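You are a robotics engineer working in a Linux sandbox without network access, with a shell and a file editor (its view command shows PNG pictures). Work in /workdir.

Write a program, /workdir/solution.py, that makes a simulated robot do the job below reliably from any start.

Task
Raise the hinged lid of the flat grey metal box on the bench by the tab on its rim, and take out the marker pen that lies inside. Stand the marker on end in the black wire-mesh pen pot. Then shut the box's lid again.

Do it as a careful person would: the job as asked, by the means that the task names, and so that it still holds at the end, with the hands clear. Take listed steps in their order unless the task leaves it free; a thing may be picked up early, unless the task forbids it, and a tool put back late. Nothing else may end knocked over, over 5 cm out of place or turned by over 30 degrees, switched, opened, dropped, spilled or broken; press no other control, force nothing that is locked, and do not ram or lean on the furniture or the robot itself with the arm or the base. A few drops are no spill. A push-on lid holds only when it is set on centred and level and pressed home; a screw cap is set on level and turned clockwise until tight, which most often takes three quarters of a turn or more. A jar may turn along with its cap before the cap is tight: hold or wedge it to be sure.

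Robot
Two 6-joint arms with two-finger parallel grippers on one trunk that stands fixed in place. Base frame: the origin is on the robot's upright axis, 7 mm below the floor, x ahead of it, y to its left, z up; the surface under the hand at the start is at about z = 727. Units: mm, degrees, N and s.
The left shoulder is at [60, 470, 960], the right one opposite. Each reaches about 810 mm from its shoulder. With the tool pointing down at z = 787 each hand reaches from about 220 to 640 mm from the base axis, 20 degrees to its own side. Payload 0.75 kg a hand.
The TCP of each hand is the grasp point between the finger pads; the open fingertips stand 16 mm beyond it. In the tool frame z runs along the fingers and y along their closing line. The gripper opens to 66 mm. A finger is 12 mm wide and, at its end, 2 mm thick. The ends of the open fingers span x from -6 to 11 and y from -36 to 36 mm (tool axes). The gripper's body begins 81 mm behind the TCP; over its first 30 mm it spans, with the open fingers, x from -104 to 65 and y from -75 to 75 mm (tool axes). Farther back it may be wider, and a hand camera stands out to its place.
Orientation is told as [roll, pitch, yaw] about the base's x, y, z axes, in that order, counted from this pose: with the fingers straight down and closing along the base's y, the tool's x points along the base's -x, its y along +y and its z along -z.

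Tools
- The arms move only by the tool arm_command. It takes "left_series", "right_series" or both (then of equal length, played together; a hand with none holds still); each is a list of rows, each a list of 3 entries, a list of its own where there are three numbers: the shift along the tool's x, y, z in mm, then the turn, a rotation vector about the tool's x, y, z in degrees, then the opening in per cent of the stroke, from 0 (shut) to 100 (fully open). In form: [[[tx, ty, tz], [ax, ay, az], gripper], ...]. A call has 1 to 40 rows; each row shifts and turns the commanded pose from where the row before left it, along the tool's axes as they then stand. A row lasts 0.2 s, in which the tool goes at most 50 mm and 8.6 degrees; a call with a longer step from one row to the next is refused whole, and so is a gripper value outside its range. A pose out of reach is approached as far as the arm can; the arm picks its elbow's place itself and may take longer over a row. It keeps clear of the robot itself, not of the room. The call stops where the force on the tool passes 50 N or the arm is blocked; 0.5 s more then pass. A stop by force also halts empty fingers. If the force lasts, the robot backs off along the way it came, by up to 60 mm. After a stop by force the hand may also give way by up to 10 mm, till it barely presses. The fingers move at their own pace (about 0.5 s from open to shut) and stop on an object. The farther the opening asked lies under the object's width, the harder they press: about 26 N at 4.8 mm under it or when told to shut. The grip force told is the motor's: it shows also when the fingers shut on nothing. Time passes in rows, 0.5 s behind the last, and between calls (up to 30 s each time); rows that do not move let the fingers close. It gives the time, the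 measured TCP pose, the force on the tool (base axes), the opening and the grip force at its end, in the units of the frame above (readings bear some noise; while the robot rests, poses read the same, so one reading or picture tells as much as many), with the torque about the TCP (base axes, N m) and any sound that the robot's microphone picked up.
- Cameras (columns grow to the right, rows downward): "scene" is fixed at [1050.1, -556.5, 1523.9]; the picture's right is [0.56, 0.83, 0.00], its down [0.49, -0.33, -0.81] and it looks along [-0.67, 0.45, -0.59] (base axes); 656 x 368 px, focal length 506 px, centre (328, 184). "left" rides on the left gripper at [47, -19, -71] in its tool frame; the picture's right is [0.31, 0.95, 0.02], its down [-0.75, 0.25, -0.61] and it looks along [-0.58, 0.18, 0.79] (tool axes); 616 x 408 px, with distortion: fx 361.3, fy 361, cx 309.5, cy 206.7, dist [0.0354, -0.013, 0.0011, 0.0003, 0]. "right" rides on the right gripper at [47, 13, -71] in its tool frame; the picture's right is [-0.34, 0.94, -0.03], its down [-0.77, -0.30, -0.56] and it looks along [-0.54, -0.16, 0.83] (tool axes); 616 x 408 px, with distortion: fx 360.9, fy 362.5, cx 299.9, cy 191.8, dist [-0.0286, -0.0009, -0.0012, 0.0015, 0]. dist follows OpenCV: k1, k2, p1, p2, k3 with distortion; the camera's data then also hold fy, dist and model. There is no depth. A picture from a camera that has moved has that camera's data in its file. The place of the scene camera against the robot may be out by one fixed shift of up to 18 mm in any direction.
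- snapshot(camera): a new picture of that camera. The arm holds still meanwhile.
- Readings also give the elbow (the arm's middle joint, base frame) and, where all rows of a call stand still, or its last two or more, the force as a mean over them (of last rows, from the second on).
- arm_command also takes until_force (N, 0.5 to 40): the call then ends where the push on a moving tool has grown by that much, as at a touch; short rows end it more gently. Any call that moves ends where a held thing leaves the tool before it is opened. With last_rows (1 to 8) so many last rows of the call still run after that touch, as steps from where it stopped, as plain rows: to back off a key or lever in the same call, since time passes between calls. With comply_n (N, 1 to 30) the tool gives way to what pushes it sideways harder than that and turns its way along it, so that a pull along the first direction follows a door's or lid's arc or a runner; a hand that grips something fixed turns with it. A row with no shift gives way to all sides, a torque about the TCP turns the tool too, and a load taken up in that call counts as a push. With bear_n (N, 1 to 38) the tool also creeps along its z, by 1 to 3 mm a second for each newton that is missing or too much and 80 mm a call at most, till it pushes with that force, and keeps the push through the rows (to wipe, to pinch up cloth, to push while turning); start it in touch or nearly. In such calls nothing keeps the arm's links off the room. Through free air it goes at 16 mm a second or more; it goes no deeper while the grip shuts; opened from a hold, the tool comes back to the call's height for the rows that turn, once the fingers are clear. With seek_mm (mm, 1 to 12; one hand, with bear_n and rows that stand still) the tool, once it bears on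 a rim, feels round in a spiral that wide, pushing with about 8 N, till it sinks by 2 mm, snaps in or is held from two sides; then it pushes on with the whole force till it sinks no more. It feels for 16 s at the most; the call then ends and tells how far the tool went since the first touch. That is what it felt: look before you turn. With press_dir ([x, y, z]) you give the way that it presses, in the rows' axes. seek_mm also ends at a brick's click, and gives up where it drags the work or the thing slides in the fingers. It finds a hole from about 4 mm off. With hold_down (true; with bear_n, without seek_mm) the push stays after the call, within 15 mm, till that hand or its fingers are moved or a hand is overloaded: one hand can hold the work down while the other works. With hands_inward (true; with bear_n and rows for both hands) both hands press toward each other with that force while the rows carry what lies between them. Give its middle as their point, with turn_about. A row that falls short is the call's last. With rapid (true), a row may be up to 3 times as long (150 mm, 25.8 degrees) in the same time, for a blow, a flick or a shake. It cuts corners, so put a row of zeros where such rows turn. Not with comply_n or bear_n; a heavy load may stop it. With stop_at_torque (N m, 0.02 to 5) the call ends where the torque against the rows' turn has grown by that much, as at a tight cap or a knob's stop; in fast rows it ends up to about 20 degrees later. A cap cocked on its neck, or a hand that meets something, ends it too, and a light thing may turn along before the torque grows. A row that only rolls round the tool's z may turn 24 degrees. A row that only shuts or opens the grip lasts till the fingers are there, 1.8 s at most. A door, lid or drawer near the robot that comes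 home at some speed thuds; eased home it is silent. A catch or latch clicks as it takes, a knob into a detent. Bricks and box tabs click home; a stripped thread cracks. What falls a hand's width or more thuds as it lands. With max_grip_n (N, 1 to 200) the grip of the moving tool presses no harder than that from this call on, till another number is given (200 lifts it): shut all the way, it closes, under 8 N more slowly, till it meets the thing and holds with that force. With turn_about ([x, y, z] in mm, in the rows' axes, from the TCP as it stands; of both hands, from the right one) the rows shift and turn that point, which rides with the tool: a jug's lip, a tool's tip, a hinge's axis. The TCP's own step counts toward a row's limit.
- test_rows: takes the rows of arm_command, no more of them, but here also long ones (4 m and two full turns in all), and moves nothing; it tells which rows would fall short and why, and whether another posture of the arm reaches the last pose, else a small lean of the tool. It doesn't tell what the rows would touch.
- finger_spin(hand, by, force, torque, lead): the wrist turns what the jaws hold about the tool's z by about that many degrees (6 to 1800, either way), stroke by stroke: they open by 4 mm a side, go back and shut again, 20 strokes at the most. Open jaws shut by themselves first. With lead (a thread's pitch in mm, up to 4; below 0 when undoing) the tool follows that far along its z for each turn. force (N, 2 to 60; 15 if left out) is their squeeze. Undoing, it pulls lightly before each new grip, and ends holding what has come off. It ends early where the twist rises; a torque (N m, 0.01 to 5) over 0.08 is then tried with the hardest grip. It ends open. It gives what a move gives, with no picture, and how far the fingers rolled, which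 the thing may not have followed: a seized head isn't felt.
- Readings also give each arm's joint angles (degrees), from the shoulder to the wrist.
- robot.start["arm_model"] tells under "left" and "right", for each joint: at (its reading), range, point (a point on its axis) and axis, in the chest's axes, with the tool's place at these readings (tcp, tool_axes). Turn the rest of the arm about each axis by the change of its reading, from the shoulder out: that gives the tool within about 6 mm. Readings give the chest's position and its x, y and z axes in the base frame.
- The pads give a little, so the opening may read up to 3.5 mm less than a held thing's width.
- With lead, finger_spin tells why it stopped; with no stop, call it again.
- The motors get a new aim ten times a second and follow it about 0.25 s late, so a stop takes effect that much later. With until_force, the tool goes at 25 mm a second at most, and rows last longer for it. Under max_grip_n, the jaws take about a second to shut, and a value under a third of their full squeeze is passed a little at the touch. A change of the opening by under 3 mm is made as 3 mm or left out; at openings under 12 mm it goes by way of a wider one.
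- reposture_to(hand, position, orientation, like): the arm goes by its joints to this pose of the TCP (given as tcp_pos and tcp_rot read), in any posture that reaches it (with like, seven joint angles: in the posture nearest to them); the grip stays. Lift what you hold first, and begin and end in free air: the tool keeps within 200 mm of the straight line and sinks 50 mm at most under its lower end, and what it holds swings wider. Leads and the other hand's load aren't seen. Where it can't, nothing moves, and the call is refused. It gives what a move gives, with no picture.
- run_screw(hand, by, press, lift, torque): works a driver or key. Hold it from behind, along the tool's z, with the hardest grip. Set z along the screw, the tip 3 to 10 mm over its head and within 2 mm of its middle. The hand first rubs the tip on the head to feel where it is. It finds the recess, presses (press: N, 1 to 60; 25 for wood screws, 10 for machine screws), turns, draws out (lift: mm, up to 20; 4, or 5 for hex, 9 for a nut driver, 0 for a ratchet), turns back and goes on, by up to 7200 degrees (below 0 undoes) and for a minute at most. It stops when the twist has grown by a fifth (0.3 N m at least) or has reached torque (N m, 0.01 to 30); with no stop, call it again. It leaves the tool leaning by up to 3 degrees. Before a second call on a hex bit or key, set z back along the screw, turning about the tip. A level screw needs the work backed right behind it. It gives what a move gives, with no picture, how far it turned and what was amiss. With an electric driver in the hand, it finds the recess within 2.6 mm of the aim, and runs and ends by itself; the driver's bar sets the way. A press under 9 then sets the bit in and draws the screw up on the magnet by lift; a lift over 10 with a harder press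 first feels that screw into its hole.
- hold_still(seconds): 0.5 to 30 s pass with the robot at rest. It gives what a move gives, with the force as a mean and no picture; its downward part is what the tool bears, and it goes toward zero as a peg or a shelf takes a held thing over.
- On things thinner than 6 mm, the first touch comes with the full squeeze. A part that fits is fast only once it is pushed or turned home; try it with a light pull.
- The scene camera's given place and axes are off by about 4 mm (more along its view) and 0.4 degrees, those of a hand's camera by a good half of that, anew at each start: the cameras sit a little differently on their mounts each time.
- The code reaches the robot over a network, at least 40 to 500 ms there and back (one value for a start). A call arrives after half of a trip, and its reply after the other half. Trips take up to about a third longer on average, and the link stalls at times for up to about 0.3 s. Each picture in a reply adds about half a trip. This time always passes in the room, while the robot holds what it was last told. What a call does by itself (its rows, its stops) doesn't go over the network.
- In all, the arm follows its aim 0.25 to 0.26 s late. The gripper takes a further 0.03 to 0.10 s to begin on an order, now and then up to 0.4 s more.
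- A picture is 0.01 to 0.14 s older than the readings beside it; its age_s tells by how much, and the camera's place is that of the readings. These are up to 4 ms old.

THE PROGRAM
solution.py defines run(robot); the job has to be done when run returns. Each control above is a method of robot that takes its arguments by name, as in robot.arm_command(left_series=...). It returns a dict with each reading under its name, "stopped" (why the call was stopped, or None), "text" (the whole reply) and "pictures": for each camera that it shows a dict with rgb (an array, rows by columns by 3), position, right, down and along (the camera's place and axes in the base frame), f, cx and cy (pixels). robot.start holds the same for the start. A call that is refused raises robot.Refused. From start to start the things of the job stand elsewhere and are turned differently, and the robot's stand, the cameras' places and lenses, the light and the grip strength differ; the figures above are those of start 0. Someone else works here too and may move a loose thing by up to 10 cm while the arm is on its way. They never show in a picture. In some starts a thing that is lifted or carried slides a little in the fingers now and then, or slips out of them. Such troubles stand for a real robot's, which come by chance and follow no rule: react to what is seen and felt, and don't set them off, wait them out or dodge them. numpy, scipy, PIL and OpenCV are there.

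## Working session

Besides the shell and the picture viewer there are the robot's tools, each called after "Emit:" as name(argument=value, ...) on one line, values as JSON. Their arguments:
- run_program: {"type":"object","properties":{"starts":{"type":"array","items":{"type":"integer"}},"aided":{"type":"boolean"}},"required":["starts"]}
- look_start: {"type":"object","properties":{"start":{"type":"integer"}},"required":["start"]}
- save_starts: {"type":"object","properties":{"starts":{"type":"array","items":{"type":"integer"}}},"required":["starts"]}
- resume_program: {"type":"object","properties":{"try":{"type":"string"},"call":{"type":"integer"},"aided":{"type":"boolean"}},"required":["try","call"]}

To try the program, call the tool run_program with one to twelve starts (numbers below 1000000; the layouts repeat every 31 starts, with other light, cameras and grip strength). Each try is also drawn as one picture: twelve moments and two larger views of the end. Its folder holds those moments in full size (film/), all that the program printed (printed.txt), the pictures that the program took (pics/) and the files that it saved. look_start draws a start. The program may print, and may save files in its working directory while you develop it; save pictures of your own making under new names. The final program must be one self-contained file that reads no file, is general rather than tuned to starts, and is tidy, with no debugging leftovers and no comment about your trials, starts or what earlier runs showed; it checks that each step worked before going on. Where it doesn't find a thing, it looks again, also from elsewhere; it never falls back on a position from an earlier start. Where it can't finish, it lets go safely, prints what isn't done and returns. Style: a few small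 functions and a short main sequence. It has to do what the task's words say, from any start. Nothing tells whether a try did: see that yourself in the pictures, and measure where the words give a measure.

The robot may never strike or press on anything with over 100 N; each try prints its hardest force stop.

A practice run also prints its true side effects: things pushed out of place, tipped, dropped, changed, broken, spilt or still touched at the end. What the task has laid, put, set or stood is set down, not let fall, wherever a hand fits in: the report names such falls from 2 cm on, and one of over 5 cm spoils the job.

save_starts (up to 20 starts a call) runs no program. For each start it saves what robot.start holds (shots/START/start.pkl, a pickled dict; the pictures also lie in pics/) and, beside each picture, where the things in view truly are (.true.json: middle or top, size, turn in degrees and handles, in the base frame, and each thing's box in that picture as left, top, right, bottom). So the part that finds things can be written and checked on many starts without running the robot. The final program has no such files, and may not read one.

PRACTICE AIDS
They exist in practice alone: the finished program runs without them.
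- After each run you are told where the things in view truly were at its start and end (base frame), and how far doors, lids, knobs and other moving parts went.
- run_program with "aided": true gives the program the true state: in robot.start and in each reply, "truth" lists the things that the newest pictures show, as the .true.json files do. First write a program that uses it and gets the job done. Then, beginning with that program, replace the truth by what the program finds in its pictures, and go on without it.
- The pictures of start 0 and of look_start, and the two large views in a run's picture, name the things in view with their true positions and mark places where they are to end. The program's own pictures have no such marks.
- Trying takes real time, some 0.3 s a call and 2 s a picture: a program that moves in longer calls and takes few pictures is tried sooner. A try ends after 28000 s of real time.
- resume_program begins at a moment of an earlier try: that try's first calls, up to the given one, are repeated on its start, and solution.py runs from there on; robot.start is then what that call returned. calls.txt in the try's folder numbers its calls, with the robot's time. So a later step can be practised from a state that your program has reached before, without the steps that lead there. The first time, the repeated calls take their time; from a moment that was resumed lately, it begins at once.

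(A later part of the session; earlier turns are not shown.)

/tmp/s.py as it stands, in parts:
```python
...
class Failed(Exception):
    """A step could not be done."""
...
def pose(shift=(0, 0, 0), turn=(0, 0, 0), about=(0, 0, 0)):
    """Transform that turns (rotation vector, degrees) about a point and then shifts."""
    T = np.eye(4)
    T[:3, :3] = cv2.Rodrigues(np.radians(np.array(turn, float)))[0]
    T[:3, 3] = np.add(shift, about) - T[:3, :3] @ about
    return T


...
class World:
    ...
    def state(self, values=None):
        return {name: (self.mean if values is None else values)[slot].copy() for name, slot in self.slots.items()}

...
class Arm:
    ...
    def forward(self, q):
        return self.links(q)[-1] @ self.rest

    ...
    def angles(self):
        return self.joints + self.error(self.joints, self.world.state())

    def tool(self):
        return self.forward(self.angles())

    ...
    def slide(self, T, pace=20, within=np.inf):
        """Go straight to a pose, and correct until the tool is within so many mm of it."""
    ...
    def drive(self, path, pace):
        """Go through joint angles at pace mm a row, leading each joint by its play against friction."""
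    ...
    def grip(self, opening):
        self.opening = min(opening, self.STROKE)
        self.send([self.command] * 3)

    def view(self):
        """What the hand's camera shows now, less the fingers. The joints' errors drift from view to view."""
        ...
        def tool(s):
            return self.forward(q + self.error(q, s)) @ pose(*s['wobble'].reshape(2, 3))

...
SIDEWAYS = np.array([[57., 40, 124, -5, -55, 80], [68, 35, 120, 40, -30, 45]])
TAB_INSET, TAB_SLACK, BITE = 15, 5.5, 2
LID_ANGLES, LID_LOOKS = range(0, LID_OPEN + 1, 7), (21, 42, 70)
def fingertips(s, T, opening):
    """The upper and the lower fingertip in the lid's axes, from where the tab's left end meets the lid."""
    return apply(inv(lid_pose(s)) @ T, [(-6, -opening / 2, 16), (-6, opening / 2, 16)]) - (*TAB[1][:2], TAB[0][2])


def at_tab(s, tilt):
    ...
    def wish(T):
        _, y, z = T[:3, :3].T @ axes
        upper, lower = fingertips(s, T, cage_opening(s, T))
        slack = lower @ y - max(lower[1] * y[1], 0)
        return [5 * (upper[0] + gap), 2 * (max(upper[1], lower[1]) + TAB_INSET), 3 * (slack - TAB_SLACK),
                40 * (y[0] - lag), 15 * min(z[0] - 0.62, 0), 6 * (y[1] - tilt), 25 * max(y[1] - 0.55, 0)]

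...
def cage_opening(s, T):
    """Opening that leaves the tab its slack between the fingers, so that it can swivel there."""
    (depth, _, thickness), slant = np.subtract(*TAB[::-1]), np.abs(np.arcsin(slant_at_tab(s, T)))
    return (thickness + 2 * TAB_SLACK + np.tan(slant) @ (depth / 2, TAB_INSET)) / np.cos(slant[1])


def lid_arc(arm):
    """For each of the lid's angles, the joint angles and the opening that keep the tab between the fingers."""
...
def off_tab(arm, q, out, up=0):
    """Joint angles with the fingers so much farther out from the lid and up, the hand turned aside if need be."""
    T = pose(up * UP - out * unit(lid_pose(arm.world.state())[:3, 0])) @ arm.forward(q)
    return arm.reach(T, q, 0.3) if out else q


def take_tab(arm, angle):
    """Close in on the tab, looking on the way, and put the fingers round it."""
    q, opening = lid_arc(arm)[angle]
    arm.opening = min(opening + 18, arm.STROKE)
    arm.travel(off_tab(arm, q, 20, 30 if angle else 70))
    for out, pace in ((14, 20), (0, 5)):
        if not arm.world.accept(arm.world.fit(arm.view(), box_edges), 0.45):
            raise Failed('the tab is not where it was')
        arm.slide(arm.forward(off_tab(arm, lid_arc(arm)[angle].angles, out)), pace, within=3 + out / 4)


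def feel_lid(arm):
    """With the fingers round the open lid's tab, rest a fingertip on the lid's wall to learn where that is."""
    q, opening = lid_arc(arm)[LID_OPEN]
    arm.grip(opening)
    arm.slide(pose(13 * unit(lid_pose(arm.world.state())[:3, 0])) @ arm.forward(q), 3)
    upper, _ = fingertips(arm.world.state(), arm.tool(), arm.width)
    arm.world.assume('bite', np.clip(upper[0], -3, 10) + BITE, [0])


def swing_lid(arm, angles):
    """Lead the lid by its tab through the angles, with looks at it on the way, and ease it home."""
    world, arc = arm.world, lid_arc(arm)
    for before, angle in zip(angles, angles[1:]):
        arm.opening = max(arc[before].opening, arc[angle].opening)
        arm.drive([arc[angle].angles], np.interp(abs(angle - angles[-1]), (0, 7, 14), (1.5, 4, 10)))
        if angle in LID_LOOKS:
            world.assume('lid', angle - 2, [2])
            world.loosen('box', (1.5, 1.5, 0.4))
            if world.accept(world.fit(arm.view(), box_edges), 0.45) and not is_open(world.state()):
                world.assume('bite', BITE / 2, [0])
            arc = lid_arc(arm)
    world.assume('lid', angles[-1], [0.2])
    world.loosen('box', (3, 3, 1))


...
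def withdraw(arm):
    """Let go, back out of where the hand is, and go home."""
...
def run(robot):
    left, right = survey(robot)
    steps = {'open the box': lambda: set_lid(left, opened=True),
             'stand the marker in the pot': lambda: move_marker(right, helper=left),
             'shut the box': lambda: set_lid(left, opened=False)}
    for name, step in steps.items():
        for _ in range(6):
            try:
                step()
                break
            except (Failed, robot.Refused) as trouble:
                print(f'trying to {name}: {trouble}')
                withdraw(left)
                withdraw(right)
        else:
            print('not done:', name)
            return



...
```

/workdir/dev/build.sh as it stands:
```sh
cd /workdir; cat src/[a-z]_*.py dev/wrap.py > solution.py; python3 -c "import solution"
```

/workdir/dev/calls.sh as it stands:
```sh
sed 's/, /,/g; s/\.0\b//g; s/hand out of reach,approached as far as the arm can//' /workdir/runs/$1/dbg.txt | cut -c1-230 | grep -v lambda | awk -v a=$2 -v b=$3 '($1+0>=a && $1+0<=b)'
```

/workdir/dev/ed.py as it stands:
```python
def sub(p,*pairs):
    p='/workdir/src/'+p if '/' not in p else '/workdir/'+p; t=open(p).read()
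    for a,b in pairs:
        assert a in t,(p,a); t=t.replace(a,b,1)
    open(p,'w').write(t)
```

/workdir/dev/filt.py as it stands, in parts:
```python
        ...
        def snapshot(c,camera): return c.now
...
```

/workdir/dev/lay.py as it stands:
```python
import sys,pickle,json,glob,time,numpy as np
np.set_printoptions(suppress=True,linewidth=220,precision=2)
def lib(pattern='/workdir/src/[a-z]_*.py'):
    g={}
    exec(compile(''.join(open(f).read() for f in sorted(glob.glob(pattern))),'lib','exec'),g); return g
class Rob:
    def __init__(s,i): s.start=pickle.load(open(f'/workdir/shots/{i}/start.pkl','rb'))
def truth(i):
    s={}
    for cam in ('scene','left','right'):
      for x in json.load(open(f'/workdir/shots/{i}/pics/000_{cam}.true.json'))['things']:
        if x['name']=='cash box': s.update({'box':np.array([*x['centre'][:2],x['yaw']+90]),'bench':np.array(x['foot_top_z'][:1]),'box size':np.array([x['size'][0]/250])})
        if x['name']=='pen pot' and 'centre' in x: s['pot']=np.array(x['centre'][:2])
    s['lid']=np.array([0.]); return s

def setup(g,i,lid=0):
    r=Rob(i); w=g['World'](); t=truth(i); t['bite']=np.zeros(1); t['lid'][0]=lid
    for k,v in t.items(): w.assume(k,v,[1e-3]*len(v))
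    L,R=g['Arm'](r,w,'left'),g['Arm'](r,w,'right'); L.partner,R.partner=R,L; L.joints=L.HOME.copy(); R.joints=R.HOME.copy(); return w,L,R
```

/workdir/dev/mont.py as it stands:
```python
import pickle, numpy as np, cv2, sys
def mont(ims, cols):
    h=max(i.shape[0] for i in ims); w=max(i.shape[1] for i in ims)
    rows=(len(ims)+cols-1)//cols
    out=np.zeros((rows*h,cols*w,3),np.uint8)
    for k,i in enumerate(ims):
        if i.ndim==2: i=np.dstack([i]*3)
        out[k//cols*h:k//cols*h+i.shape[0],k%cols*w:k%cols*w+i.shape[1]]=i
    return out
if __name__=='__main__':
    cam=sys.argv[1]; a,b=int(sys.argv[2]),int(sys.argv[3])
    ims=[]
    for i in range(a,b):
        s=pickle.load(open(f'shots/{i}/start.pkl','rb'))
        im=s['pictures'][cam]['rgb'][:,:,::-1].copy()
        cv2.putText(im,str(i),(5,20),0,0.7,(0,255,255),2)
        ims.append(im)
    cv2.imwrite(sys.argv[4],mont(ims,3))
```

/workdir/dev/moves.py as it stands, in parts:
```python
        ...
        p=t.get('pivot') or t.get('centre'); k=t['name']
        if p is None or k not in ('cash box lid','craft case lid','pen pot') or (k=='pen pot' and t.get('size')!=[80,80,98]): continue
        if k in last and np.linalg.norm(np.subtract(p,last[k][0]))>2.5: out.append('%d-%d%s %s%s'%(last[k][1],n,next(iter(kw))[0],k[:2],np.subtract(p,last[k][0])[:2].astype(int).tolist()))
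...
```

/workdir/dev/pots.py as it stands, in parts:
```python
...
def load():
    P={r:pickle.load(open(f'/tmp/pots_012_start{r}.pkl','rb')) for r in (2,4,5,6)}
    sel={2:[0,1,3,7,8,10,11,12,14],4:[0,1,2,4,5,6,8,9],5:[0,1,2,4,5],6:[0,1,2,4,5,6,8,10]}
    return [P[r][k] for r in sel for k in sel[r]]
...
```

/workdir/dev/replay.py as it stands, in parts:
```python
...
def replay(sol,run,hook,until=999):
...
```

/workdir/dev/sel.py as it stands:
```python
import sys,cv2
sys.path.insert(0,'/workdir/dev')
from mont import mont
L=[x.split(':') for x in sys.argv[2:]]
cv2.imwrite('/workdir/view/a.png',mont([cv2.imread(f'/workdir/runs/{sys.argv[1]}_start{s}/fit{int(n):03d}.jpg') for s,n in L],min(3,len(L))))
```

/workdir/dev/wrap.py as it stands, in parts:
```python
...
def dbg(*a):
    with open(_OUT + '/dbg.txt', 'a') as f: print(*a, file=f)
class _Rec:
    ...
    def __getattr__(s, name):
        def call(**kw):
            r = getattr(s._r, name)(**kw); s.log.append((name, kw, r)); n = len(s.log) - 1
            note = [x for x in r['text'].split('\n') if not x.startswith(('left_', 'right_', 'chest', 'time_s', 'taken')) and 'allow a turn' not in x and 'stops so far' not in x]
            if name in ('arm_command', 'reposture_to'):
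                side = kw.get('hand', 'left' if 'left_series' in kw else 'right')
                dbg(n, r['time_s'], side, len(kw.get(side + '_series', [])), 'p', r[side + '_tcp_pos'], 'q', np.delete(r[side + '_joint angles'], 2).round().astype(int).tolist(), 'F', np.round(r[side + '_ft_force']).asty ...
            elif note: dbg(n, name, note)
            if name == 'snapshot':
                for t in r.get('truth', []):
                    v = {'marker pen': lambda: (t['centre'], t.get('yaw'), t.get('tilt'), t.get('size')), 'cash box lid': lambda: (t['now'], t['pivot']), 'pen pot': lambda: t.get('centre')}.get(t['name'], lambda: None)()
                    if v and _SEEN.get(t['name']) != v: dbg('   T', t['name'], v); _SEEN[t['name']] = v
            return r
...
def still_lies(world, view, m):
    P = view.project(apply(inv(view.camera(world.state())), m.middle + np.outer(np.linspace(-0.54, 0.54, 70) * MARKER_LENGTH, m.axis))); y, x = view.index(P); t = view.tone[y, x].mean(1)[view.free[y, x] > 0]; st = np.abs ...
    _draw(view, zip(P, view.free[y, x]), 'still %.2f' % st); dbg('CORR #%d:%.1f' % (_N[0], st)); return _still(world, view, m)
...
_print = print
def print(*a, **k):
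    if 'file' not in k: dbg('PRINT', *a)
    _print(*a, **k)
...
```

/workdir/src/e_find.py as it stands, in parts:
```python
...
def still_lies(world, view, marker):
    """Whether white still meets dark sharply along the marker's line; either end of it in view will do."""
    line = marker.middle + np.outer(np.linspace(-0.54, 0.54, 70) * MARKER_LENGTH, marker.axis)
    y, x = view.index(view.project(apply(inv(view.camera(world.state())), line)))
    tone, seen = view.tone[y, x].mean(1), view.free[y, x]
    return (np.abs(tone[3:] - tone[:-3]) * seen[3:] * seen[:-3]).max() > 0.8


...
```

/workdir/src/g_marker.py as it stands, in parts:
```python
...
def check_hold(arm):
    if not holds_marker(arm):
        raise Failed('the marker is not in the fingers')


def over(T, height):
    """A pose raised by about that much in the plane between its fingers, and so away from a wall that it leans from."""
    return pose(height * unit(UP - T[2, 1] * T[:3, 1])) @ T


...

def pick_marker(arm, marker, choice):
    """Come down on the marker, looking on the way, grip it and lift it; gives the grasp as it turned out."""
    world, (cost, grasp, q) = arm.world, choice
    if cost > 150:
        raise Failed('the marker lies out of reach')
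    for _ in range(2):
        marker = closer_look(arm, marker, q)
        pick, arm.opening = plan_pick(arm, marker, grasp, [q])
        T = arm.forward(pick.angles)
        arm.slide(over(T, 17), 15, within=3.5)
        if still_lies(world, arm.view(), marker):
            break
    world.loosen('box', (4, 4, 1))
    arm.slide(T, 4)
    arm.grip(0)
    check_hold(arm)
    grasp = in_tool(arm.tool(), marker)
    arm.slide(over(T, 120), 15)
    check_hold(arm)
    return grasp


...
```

View /workdir/view/a.png

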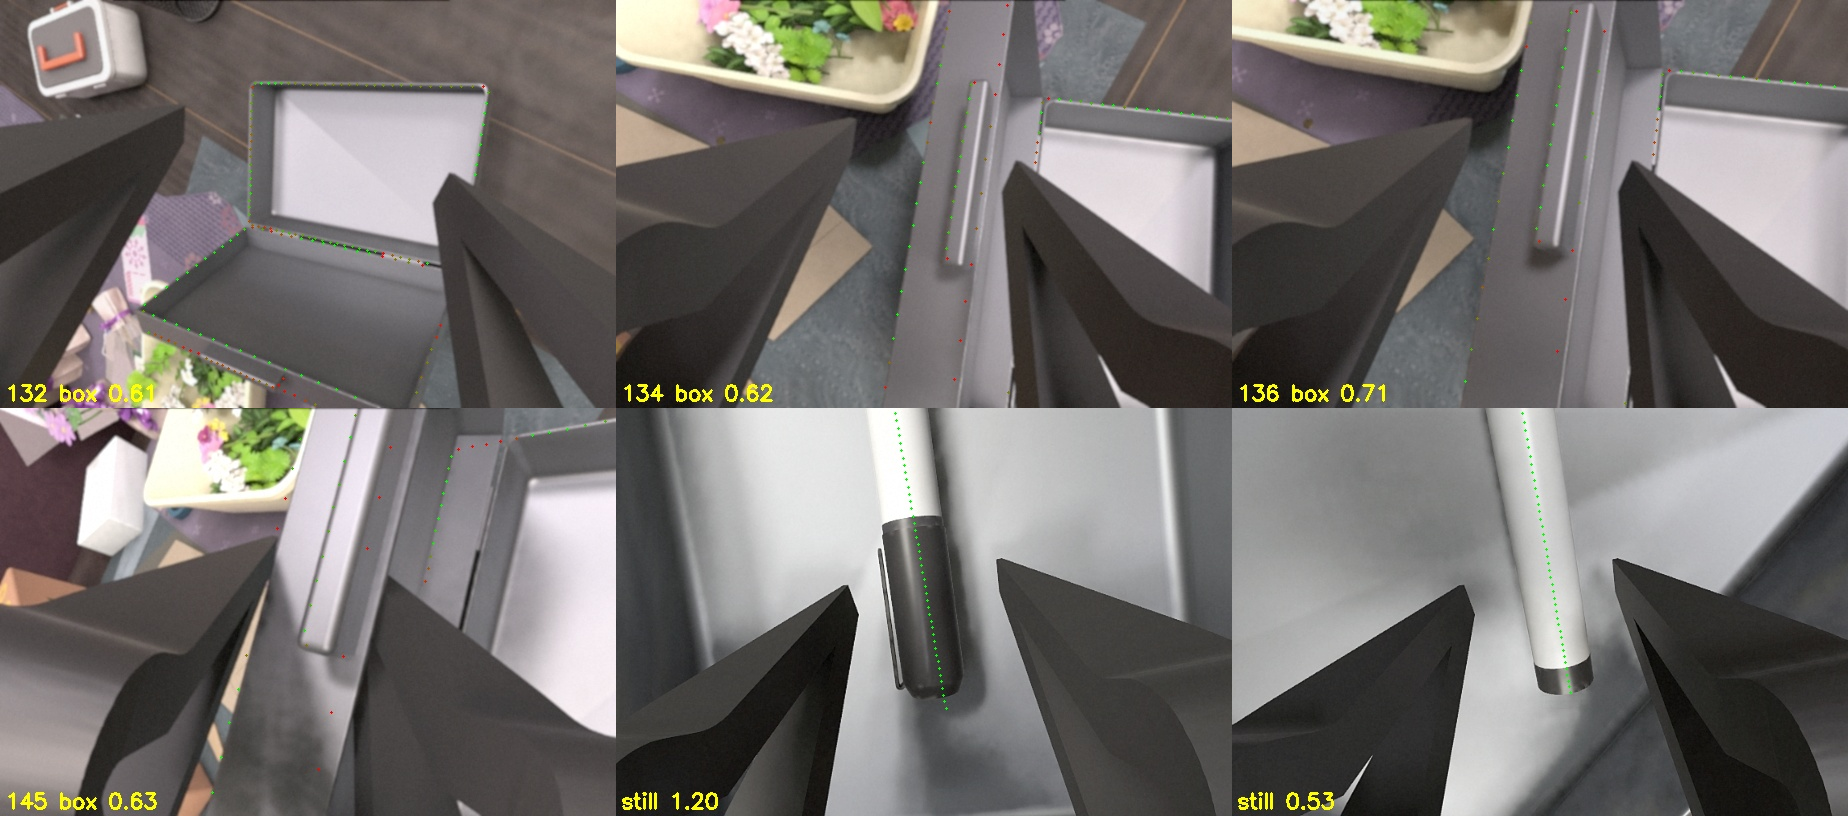

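```bash
cd /workdir/dev && cat > pinch.py <<'EOF'
from lay import *
import os
for run in sorted(sum((glob.glob('/workdir/runs/'+a) for a in sys.argv[1:]),[])):
  if not os.path.exists(run+'/log.pkl'): continue
  log=pickle.load(open(run+'/log.pkl','rb')); out=[]
  for n,(name,kw,r) in enumerate(log):
    if 'left_series' in kw and r['left_finger_force']>1.5: out.append('%d:%.0f+%.1f/%.0fN'%(n,kw['left_series'][-1][2]*.66,r['left_grip_width']-kw['left_series'][-1][2]*.66,r['left_finger_force']))
  print(run[14:],[l.split()[1] for l in open(run+'/dbg.txt') if 'bite' in l],*out)
EOF
python3 pinch.py '02[1-5]*'; sh calls.sh 025_start29 205 214 | cut -c1-110;  python3 sel.py 025 29:94 29:95 29:96
```

```text
021_start10 ['bite+0.9'] 107:34+-0.5/2N
021_start11 ['bite+8.6'] 70:25+0.3/2N
021_start13 ['bite+3.5']
021_start15 ['bite-1.7']
021_start18 ['bite+1.4']
021_start3 []
022_start10 ['bite+3.8'] 111:28+0.1/2N
022_start15 ['bite+0.4'] 166:21+0.3/2N 184:24+0.3/3N
022_start19 ['bite+8.1'] 86:22+0.1/2N
022_start20 ['bite+3.5'] 73:21+0.8/3N 74:21+0.8/4N 83:21+0.1/2N
022_start21 ['bite+1.1']
022_start3 ['bite+5.5'] 76:21+0.2/2N
023_start23 []
023_start25 []
024_start24 [] 64:0+15.6/30N 65:0+15.6/30N 66:0+15.6/30N 67:0+15.6/30N 68:0+15.6/30N 71:1+-1.0/24N 72:1+-1.0/24N 73:1+-1.0/23N 74:1+-1.0/24N 75:1+-1.0/24N 88:0+15.6/30N 89:0+15.6/30N 90:0+15.6/30N 91:0+15.6/30N 92:0+15.6/30N 93:0+15.6/30N 124:0+15.6/30N 125:0+15.6/29N 126:0+15.6/30N 127:0+15.6/30N 128:0+15.6/30N 131:1+-1.0/24N 132:1+-1.0/23N 133:1+-1.0/24N 134:1+-1.0/23N 135:1+-1.0/24N 148:0+15.6/30N 149:0+15.6/30N 150:0+15.6/30N 151:0+15.6/30N 152:0+15.6/30N 181:0+15.7/30N 182:0+15.7/30N 183:0+15.6/30N 184:0+15.6/30N 185:0+15.6/30N 186:0+15.6/30N 189:1+-1.0/24N 190:1+-1.0/23N 191:1+-1.0/23N 192:1+-1.0/23N 193:1+-1.0/23N 230:0+15.6/30N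 231:0+15.6/30N 232:0+15.6/30N 233:0+15.6/30N 234:0+15.6/30N 235:0+15.6/30N 266:0+15.6/30N 267:0+15.6/30N 268:0+15.6/30N 269:0+15.6/30N 270:0+15.6/30N 271:0+15.6/30N 272:0+15.6/30N 289:0+15.7/30N 290:0+15.7/30N 291:0+15.6/30N 292:0+15.6/30N 293:0+15.6/30N 294:0+15.6/30N 295:0+15.6/30N 326:40+0.3/2N 327:0+15.8/30N 328:0+15.7/30N 329:0+15.7/30N 330:0+15.6/30N 331:0+15.6/30N 332:0+15.6/30N
024_start26 []
025_start27 []
025_start28 ['bite+8.0'] 138:22+2.5/11N 139:22+1.7/9N 140:22+0.7/6N 141:22+0.6/6N 142:21+0.4/5N 143:21+0.5/3N 144:21+0.5/3N 152:20+1.1/3N 153:20+1.0/3N 155:24+4.4/20N 156:28+5.5/22N 157:31+6.5/33N 158:41+6.8/33N 159:41+3.8/19N
025_start29 ['bite+6.2']
205 617.8 left 4 p [555.4,-46,944.6] q [40,49,52,44,32,106] F [3,-4,4] w 48.6 0
206 FIT 94 box 0.73 ok [723.7] [424,-20.7,-17.2] [0.949] [104.9]
207 620.9 left 4 p [552.5,-45.3,931.7] q [40,52,48,40,38,109] F [-23,16,-1] w 48.6 0.1
208 623 left 3 p [552.3,-45,931.8] q [40,52,48,40,38,109] F [-22,16,0] w 30.8 0
209 624.6 left 5 p [551.1,-44.8,929.9] q [40,51,50,43,36,106] F [23,-18,-2] w 31.1 1
210 626.5 left 3 p [534.6,-36.8,936.6] q [40,48,52,39,41,99] F [21,-18,-2] w 28.4 1.1
211 628.3 left 4 p [515.8,-30,943] q [42,45,54,26,44,99] F [-7,5,-2] w 25.4 0.3 NOTE ['stopped in row 4 (left 
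212 630.3 left 6 p [495.3,-29.4,951.4] q [49,40,59,-2,41,118] F [-3,2,-1] w 21.3 0.3 NOTE ['stopped in row 6 (
213 631.9 left 5 p [473.8,-24.3,949.4] q [52,33,74,-11,26,125] F [16,-18,0] w 21.3 0
214 633.5 left 5 p [450.6,-21,942.9] q [52,29,87,-17,10,129] F [10,-14,-5] w 21.3 0.1
```

View /workdir/view/a.png

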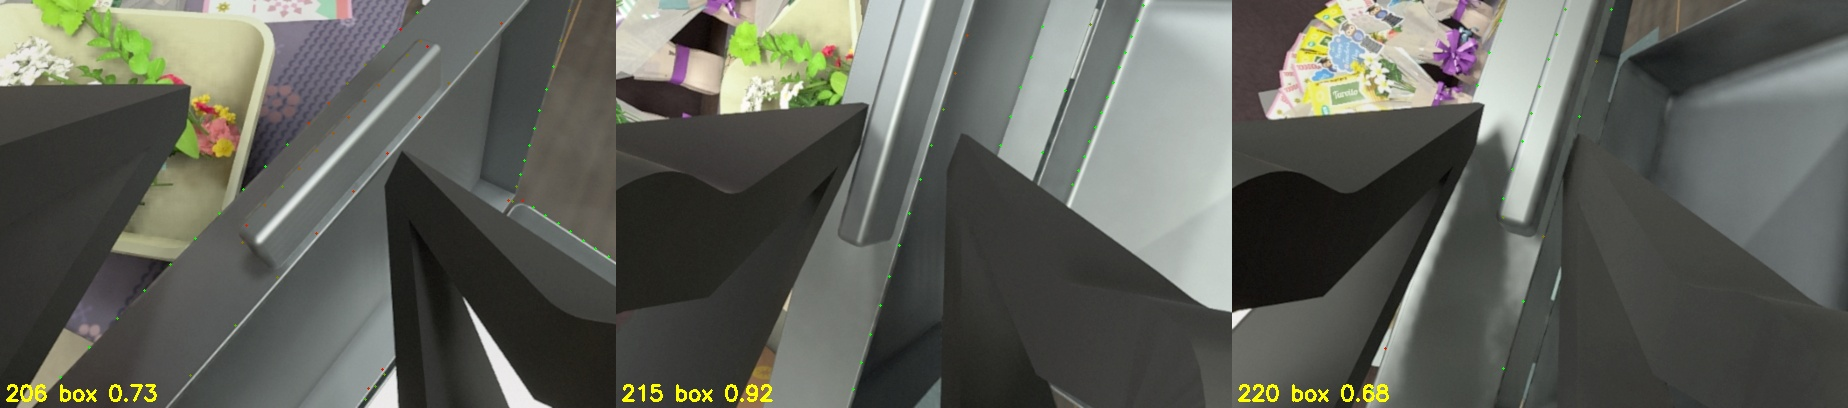

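```bash
cd /workdir/dev && cat > per.py <<'EOF'
from lay import *
log=pickle.load(open(f'/workdir/runs/{sys.argv[1]}/log.pkl','rb'))
for n in range(int(sys.argv[2]),int(sys.argv[3])+1):
    name,kw,r=log[n]
    if name!='arm_command': continue
    s=next(iter(kw))[:-7]
    print(n,s[0],len(kw[s+'_series']),r[s+'_tcp_pos'],r[s+'_ft_force'][2],r[s+'_grip_width'],r[s+'_finger_force'],*[str(t.get('pivot') or (t['centre'],t.get('yaw'),t.get('tilt'))).replace('.0','') for t in r.get('truth',[]) if t['name'] in('marker pen','cash box lid')])
EOF
python3 per.py 025_start28 41 47; python3 per.py 025_start29 43 48; python3 per.py 025_start29 62 65
```

```text
41 r 13 [447.1, -11.1, 850.0] 2.2 66.0 0.0 [511, 22, 779] ([433, -1, 741], -73, 0)
43 r 8 [452.1, -48.4, 761.4] 4.3 40.0 0.1 [511, 22, 779] ([433, -1, 741], -73, 0)
45 r 7 [455.6, -48.2, 750.0] 11.8 40.3 1.1 [511, 22, 779] ([434, -1, 741], -73, 0)
46 r 3 [456.0, -48.0, 749.9] 9.6 19.0 33.2 [519, 28, 779] ([438, 1, 741], -72, 1)
47 r 9 [452.1, -49.1, 866.8] -9.4 18.7 33.5 [519, 28, 779] ([434, 0, 857], -71, 2)
43 r 13 [420.9, -73.1, 765.0] -7.4 40.0 0.1 [505, -50, 777] ([427, -27, 739], -106, 0)
44 r 2 [418.4, -75.0, 762.1] -1.4 40.0 0.0 [505, -50, 777] ([427, -27, 739], -106, 0)
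46 r 7 [419.8, -72.4, 747.4] 11.9 39.4 0.1 [506, -49, 777] ([428, -26, 739], -106, 0)
47 r 3 [422.5, -71.9, 747.2] 10.6 19.2 21.4 [505, -48, 777] ([431, -25, 739], -101, 0)
48 r 9 [418.8, -71.6, 869.5] 2.8 0.0 14.7 [505, -48, 777] ([425, -39, 740], -103, 18)
63 r 7 [419.9, -82.4, 747.8] 11.1 40.5 1.0 [505, -48, 777] ([425, -39, 740], -103, 18)
64 r 3 [418.4, -80.8, 747.5] 9.8 18.6 21.0 [510, -47, 777] ([427, -38, 740], -103, 12)
65 r 9 [416.5, -81.5, 841.7] 0.0 0.0 14.8 [510, -47, 777] ([422, -47, 740], -99, 36)
```

```bash
cd /workdir && python3 - <<'EOF'
import pickle
log=pickle.load(open('runs/025_start29/log.pkl','rb'))
rows=log[48][1]['right_series']
open('solution.py','w').write('''
rows=%r
def run(robot):
    for k,row in enumerate(rows+[[[0,0,0],[0,0,0],0]]*3):
        r=robot.arm_command(right_series=[row])
        print(r['right_tcp_pos'],r['right_grip_width'],r['right_finger_force'],[(t['centre'],t.get('yaw'),t.get('tilt')) for t in r['truth'] if t['name']=='marker pen'],(r['stopped'] or '')[:50])
        if k in (1,4): robot.snapshot(camera='right')
''' % rows)
EOF
sed -n 46,50p runs/025_start29/calls.txt | cut -c1-100
```

```text
46 113.2 s arm_command
47 114.6 s arm_command
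48 117.7 s arm_command
49 120.9 s arm_command
50 122.7 s arm_command
```

Emit:
resume_program(try="025_start29", call=47, aided=true)

```text
start 29: the program ran to its end; ended at 125 s after 14 calls; force stops 0; side effects: none; picture: runs/026_start29/film.png
truly, at the start (base frame, mm): cash box lid middle [417.0, -22.0, 797.0], turned to -0.0 degrees (shut 0.0, open 105.0); pen pot middle [275.0, -371.0, 776.0], turned -139.0 degrees; cash box middle [421.0, -23.0, 752.0], turned -106.0 degrees; orange clasp middle [402.0, -478.0, 770.0], turned to -0.0 degrees (shut 0.0, open 80.0); craft case lid middle [457.0, -480.0, 786.0], turned to -0.0 degrees (shut 0.0, open 112.0); craft case middle [455.0, -480.0, 753.0], turned -92.0 degrees; card trimming middle [558.0, -377.0, 728.0], turned 62.0 degrees; beige film offcut middle [545.0, -401.0, 727.0], its own corners [[537.0, -387.0, 727.0], [539.0, -416.0, 727.0], [552.0, -416.0, 727.0], [551.0, -386.0, 727.0]], 100% lying open; card trimming middle [578.0, -367.0, 729.0], turned 26.0 degrees; pink film offcut middle [546.0, -433.0, 727.0], its own corners [[540.0, -425.0, 727.0], [541.0, -442.0, 727.0], [551.0, -441.0, 727.0], [551.0, -424.0, 727.0]], 100% lying open; card trimming middle [570.0, -404.0, 729.0], turned -24.0 degrees; card trimming middle [585.0, -391.0, 729.0], turned -56.0 degrees; green film offcut middle [585.0, -399.0, 727.0], its own corners [[569.0, -378.0, 728.0], [575.0, -421.0, 727.0], [601.0, -419.0, 729.0], [596.0, -375.0, 727.0]], 100% lying open; cream film offcut middle [549.0, -454.0, 732.0], its own corners [[562.0, -457.0, 729.0], [543.0, -444.0, 732.0], [542.0, -449.0, 739.0], [560.0, -460.0, 737.0]], 86% lying open; card trimming middle [574.0, -418.0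, 729.0], turned -22.0 degrees; card trimming middle [559.0, -438.0, 729.0], turned -27.0 degrees
truly, at the end (base frame, mm): cash box lid middle [545.0, -60.0, 854.0], turned to 105.0 degrees (shut 0.0, open 105.0); marker pen middle [426.0, -38.0, 740.0], turned -104.0 degrees; cash box middle [427.0, -25.0, 752.0], turned -106.0 degrees; coral blossom sprig middle [718.0, -133.0, 765.0], turned -20.0 degrees; pen pot middle [275.0, -371.0, 776.0], turned -139.0 degrees; white blossom sprig middle [751.0, -63.0, 764.0], turned 48.0 degrees; cream flower tub middle [755.0, -94.0, 772.0], turned -76.0 degrees; lobed leaf sprig middle [764.0, -150.0, 802.0], turned -23.0 degrees; long foliage bunch middle [761.0, -122.0, 747.0], turned -76.0 degrees; short foliage bunch middle [781.0, -56.0, 742.0], turned -76.0 degrees; lilac blossom sprig middle [794.0, -77.0, 778.0], turned -65.0 degrees; jasmine sprig middle [796.0, -126.0, 792.0], turned 15.0 degrees; piece of cardboard middle [775.0, 94.0, 728.0], turned -95.0 degrees; craft case lid middle [457.0, -480.0, 786.0], turned to -0.0 degrees (shut 0.0, open 112.0); orange clasp middle [402.0, -478.0, 770.0], turned to -0.0 degrees (shut 0.0, open 80.0); torn carton flap middle [739.0, 168.0, 728.0], turned -94.0 degrees
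truly, parts that move: cash box lid turns from 0 (shut) to 105 (open) degrees: -0 at the start, -0 to 105 on the way, 105 at the end; orange clasp turns from 0 (shut) to 80 (open) degrees: -0 at the start, -0 to -0 on the way, -0 at the end; craft case lid turns from 0 (shut) to 112 (open) degrees: -0 at the start, -0 to -0 on the way, -0 at the end
[421.5, -72.0, 762.3] 19.2 20.4 [] 
[420.3, -72.1, 778.0] 19.2 20.7 [] 
[419.7, -72.7, 791.5] 19.2 21.4 [([428.0, -26.0, 784.0], -100.0, 0)] 
[419.9, -73.2, 806.7] 19.2 20.6 [([428.0, -26.0, 799.0], -100.0, 0)] 
[420.5, -71.8, 823.4] 19.2 21.2 [([429.0, -25.0, 815.0], -100.0, 0)] 
[419.6, -71.8, 838.5] 19.2 20.9 [([428.0, -25.0, 830.0], -100.0, 0)] 
[418.4, -70.9, 853.4] 19.2 21.0 [([427.0, -24.0, 845.0], -100.0, 0)] 
[418.6, -71.2, 869.2] 0.0 14.0 [([426.0, -38.0, 740.0], -104.0, 18)] stopped in row 1 (right hand): the held thing left
[418.5, -71.1, 869.2] 0.0 14.2 [([426.0, -38.0, 740.0], -104.0, 18)] 
[418.5, -71.1, 869.2] 0.0 14.9 [([426.0, -38.0, 740.0], -104.0, 18)] 
[418.5, -71.1, 869.2] 0.0 14.9 [([426.0, -38.0, 740.0], -104.0, 18)] 
[418.5, -71.1, 869.2] 0.0 14.3 [([426.0, -38.0, 740.0], -104.0, 18)]
```

```bash
cd /workdir/dev && cat > t41.py <<'EOF'
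from replay import *
import re
t=re.sub(r"dbg\('CORR #%d:.*?; return _still","u=cv2.erode(view.tone,np.ones((21,21)))[y,x].mean(1)[view.free[y,x]>0]; _print('%.2f'%np.abs(u[3:]-u[:-3]).max(),end=' '); return _still",open('sol%s.py'%sys.argv[1][:3]).read())
open('/tmp/s%s.py'%sys.argv[1],'w').write(t)
replay('/tmp/s%s.py'%sys.argv[1],sys.argv[1],lambda *a:0,int(sys.argv[2])); print()
EOF
export OMP_NUM_THREADS=1; ( (python3 t41.py 024_start26 60; python3 t41.py 025_start27 70) > /tmp/a0 & python3 t41.py 025_start28 115 > /tmp/a1; wait); cat /tmp/a0 /tmp/a1 | sed 's/trying.*pot://'
python3 - <<'EOF'
from ed import sub
sub('e_find.py',("    tone, seen = view.tone[y, x].mean(1), view.free[y, x]\n","    without_glints = cv2.erode(view.tone, np.ones((21, 21)))\n    tone, seen = without_glints[y, x].mean(1), view.free[y, x]\n"))
sub('dev/wrap.py',("t = view.tone[y, x]","t = cv2.erode(view.tone, np.ones((21, 21)))[y, x]"))
sub('g_marker.py',
('''    arm.slide(T, 4)
    arm.grip(0)
    check_hold(arm)
''','''    close_on_marker(arm, T)
'''),
('''def pick_marker(''','''def close_on_marker(arm, T):
    """Go down and grip. Wide fingers are narrowed above the box's floor, lest they drag the box along."""
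    if arm.opening > 35:
        arm.slide(over(T, 7), 4)
        arm.grip(25)
    arm.slide(T, 4)
    arm.grip(0)
    check_hold(arm)


def pick_marker('''))
sub('f_lid.py',
("TAB_INSET, TAB_SLACK, BITE = 15, 5.5, 2","TAB_INSET, SLACK_UNDER, SLACK_OVER, BITE = 15, 4.5, 3, 2"),
("3 * (slack - TAB_SLACK)","3 * (slack - SLACK_UNDER)"),
("    return (thickness + 2 * TAB_SLACK + np.tan(slant) @ (depth / 2, TAB_INSET)) / np.cos(slant[1])","    return (thickness + SLACK_UNDER + SLACK_OVER + np.tan(slant) @ (depth / 2, TAB_INSET + 5)) / np.cos(slant[1])"),
('''    """Close in on the tab, looking on the way, and put the fingers round it."""
''','''    """Close in on the tab, looking on the way. The upper fingertip has to stay over the lid's narrow wall."""
'''),
('''        arm.slide(arm.forward(off_tab(arm, lid_arc(arm)[angle].angles, out)), pace, within=3 + out / 4)
''','''        T = arm.forward(off_tab(arm, lid_arc(arm)[angle].angles, out))
        arm.slide(T @ pose((0, 7 if angle else 0, 0)), pace, within=3 + out / 4)
'''),
('''    upper, _ = fingertips(arm.world.state(), arm.tool(), arm.width)
''','''    if arm.width > opening + 1.5:
        raise Failed('the tab is not loose between the fingers')
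    upper, _ = fingertips(arm.world.state(), arm.tool(), arm.width)
'''),
('''    """Lead the lid by its tab through the angles, with looks at it on the way, and ease it home."""
    world, arc = arm.world, lid_arc(arm)
    for before, angle in zip(angles, angles[1:]):
        arm.opening = max(arc[before].opening, arc[angle].opening)
        arm.drive([arc[angle].angles], np.interp(abs(angle - angles[-1]), (0, 7, 14), (1.5, 4, 10)))
''','''    """Lead the lid by its tab through the angles, with looks on the way, and ease it home. Tight fingers give way."""
    world, arc, relief = arm.world, lid_arc(arm), 0
    for before, angle in zip(angles, angles[1:]):
        arm.opening = min(max(arc[before].opening, arc[angle].opening) + relief, arm.STROKE)
        arm.drive([arc[angle].angles], np.interp(abs(angle - angles[-1]), (0, 7, 14), (1.5, 4, 10)))
        if arm.width > arm.opening + 1:
            relief += 4
'''))
sub('h_main.py',('''    for name, step in steps.items():
        for _ in range(6):
            try:
                step()
                break
            except (Failed, robot.Refused) as trouble:
                print(f'trying to {name}: {trouble}')
                withdraw(left)
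                withdraw(right)
        else:
            print('not done:', name)
            return
''','''    for done, (name, step) in enumerate(steps.items()):
        if not attempt(name, step, (left, right)):
            print('not done:', ', '.join(list(steps)[done:]))
            return
'''),
('''def run(robot):''','''def attempt(name, step, arms, tries=10):
    """Try a step until it has worked, withdrawing after each trouble; tells whether it did."""
    for _ in range(tries):
        try:
            step()
            return True
        except (Failed, arms[0].robot.Refused) as trouble:
            print(f'trying to {name}: {trouble}')
            for arm in arms:
                withdraw(arm)
    return False


def run(robot):'''))
EOF
sh build.sh; cp ../solution.py sol027.py
```

```text
0.66 1.23 
0.43  the marker has moved
1.50  the marker is not in the fingers

1.27  the marker is not in the fingers
1.19 1.16  the marker is not in the fingers
1.02 1.02 
```

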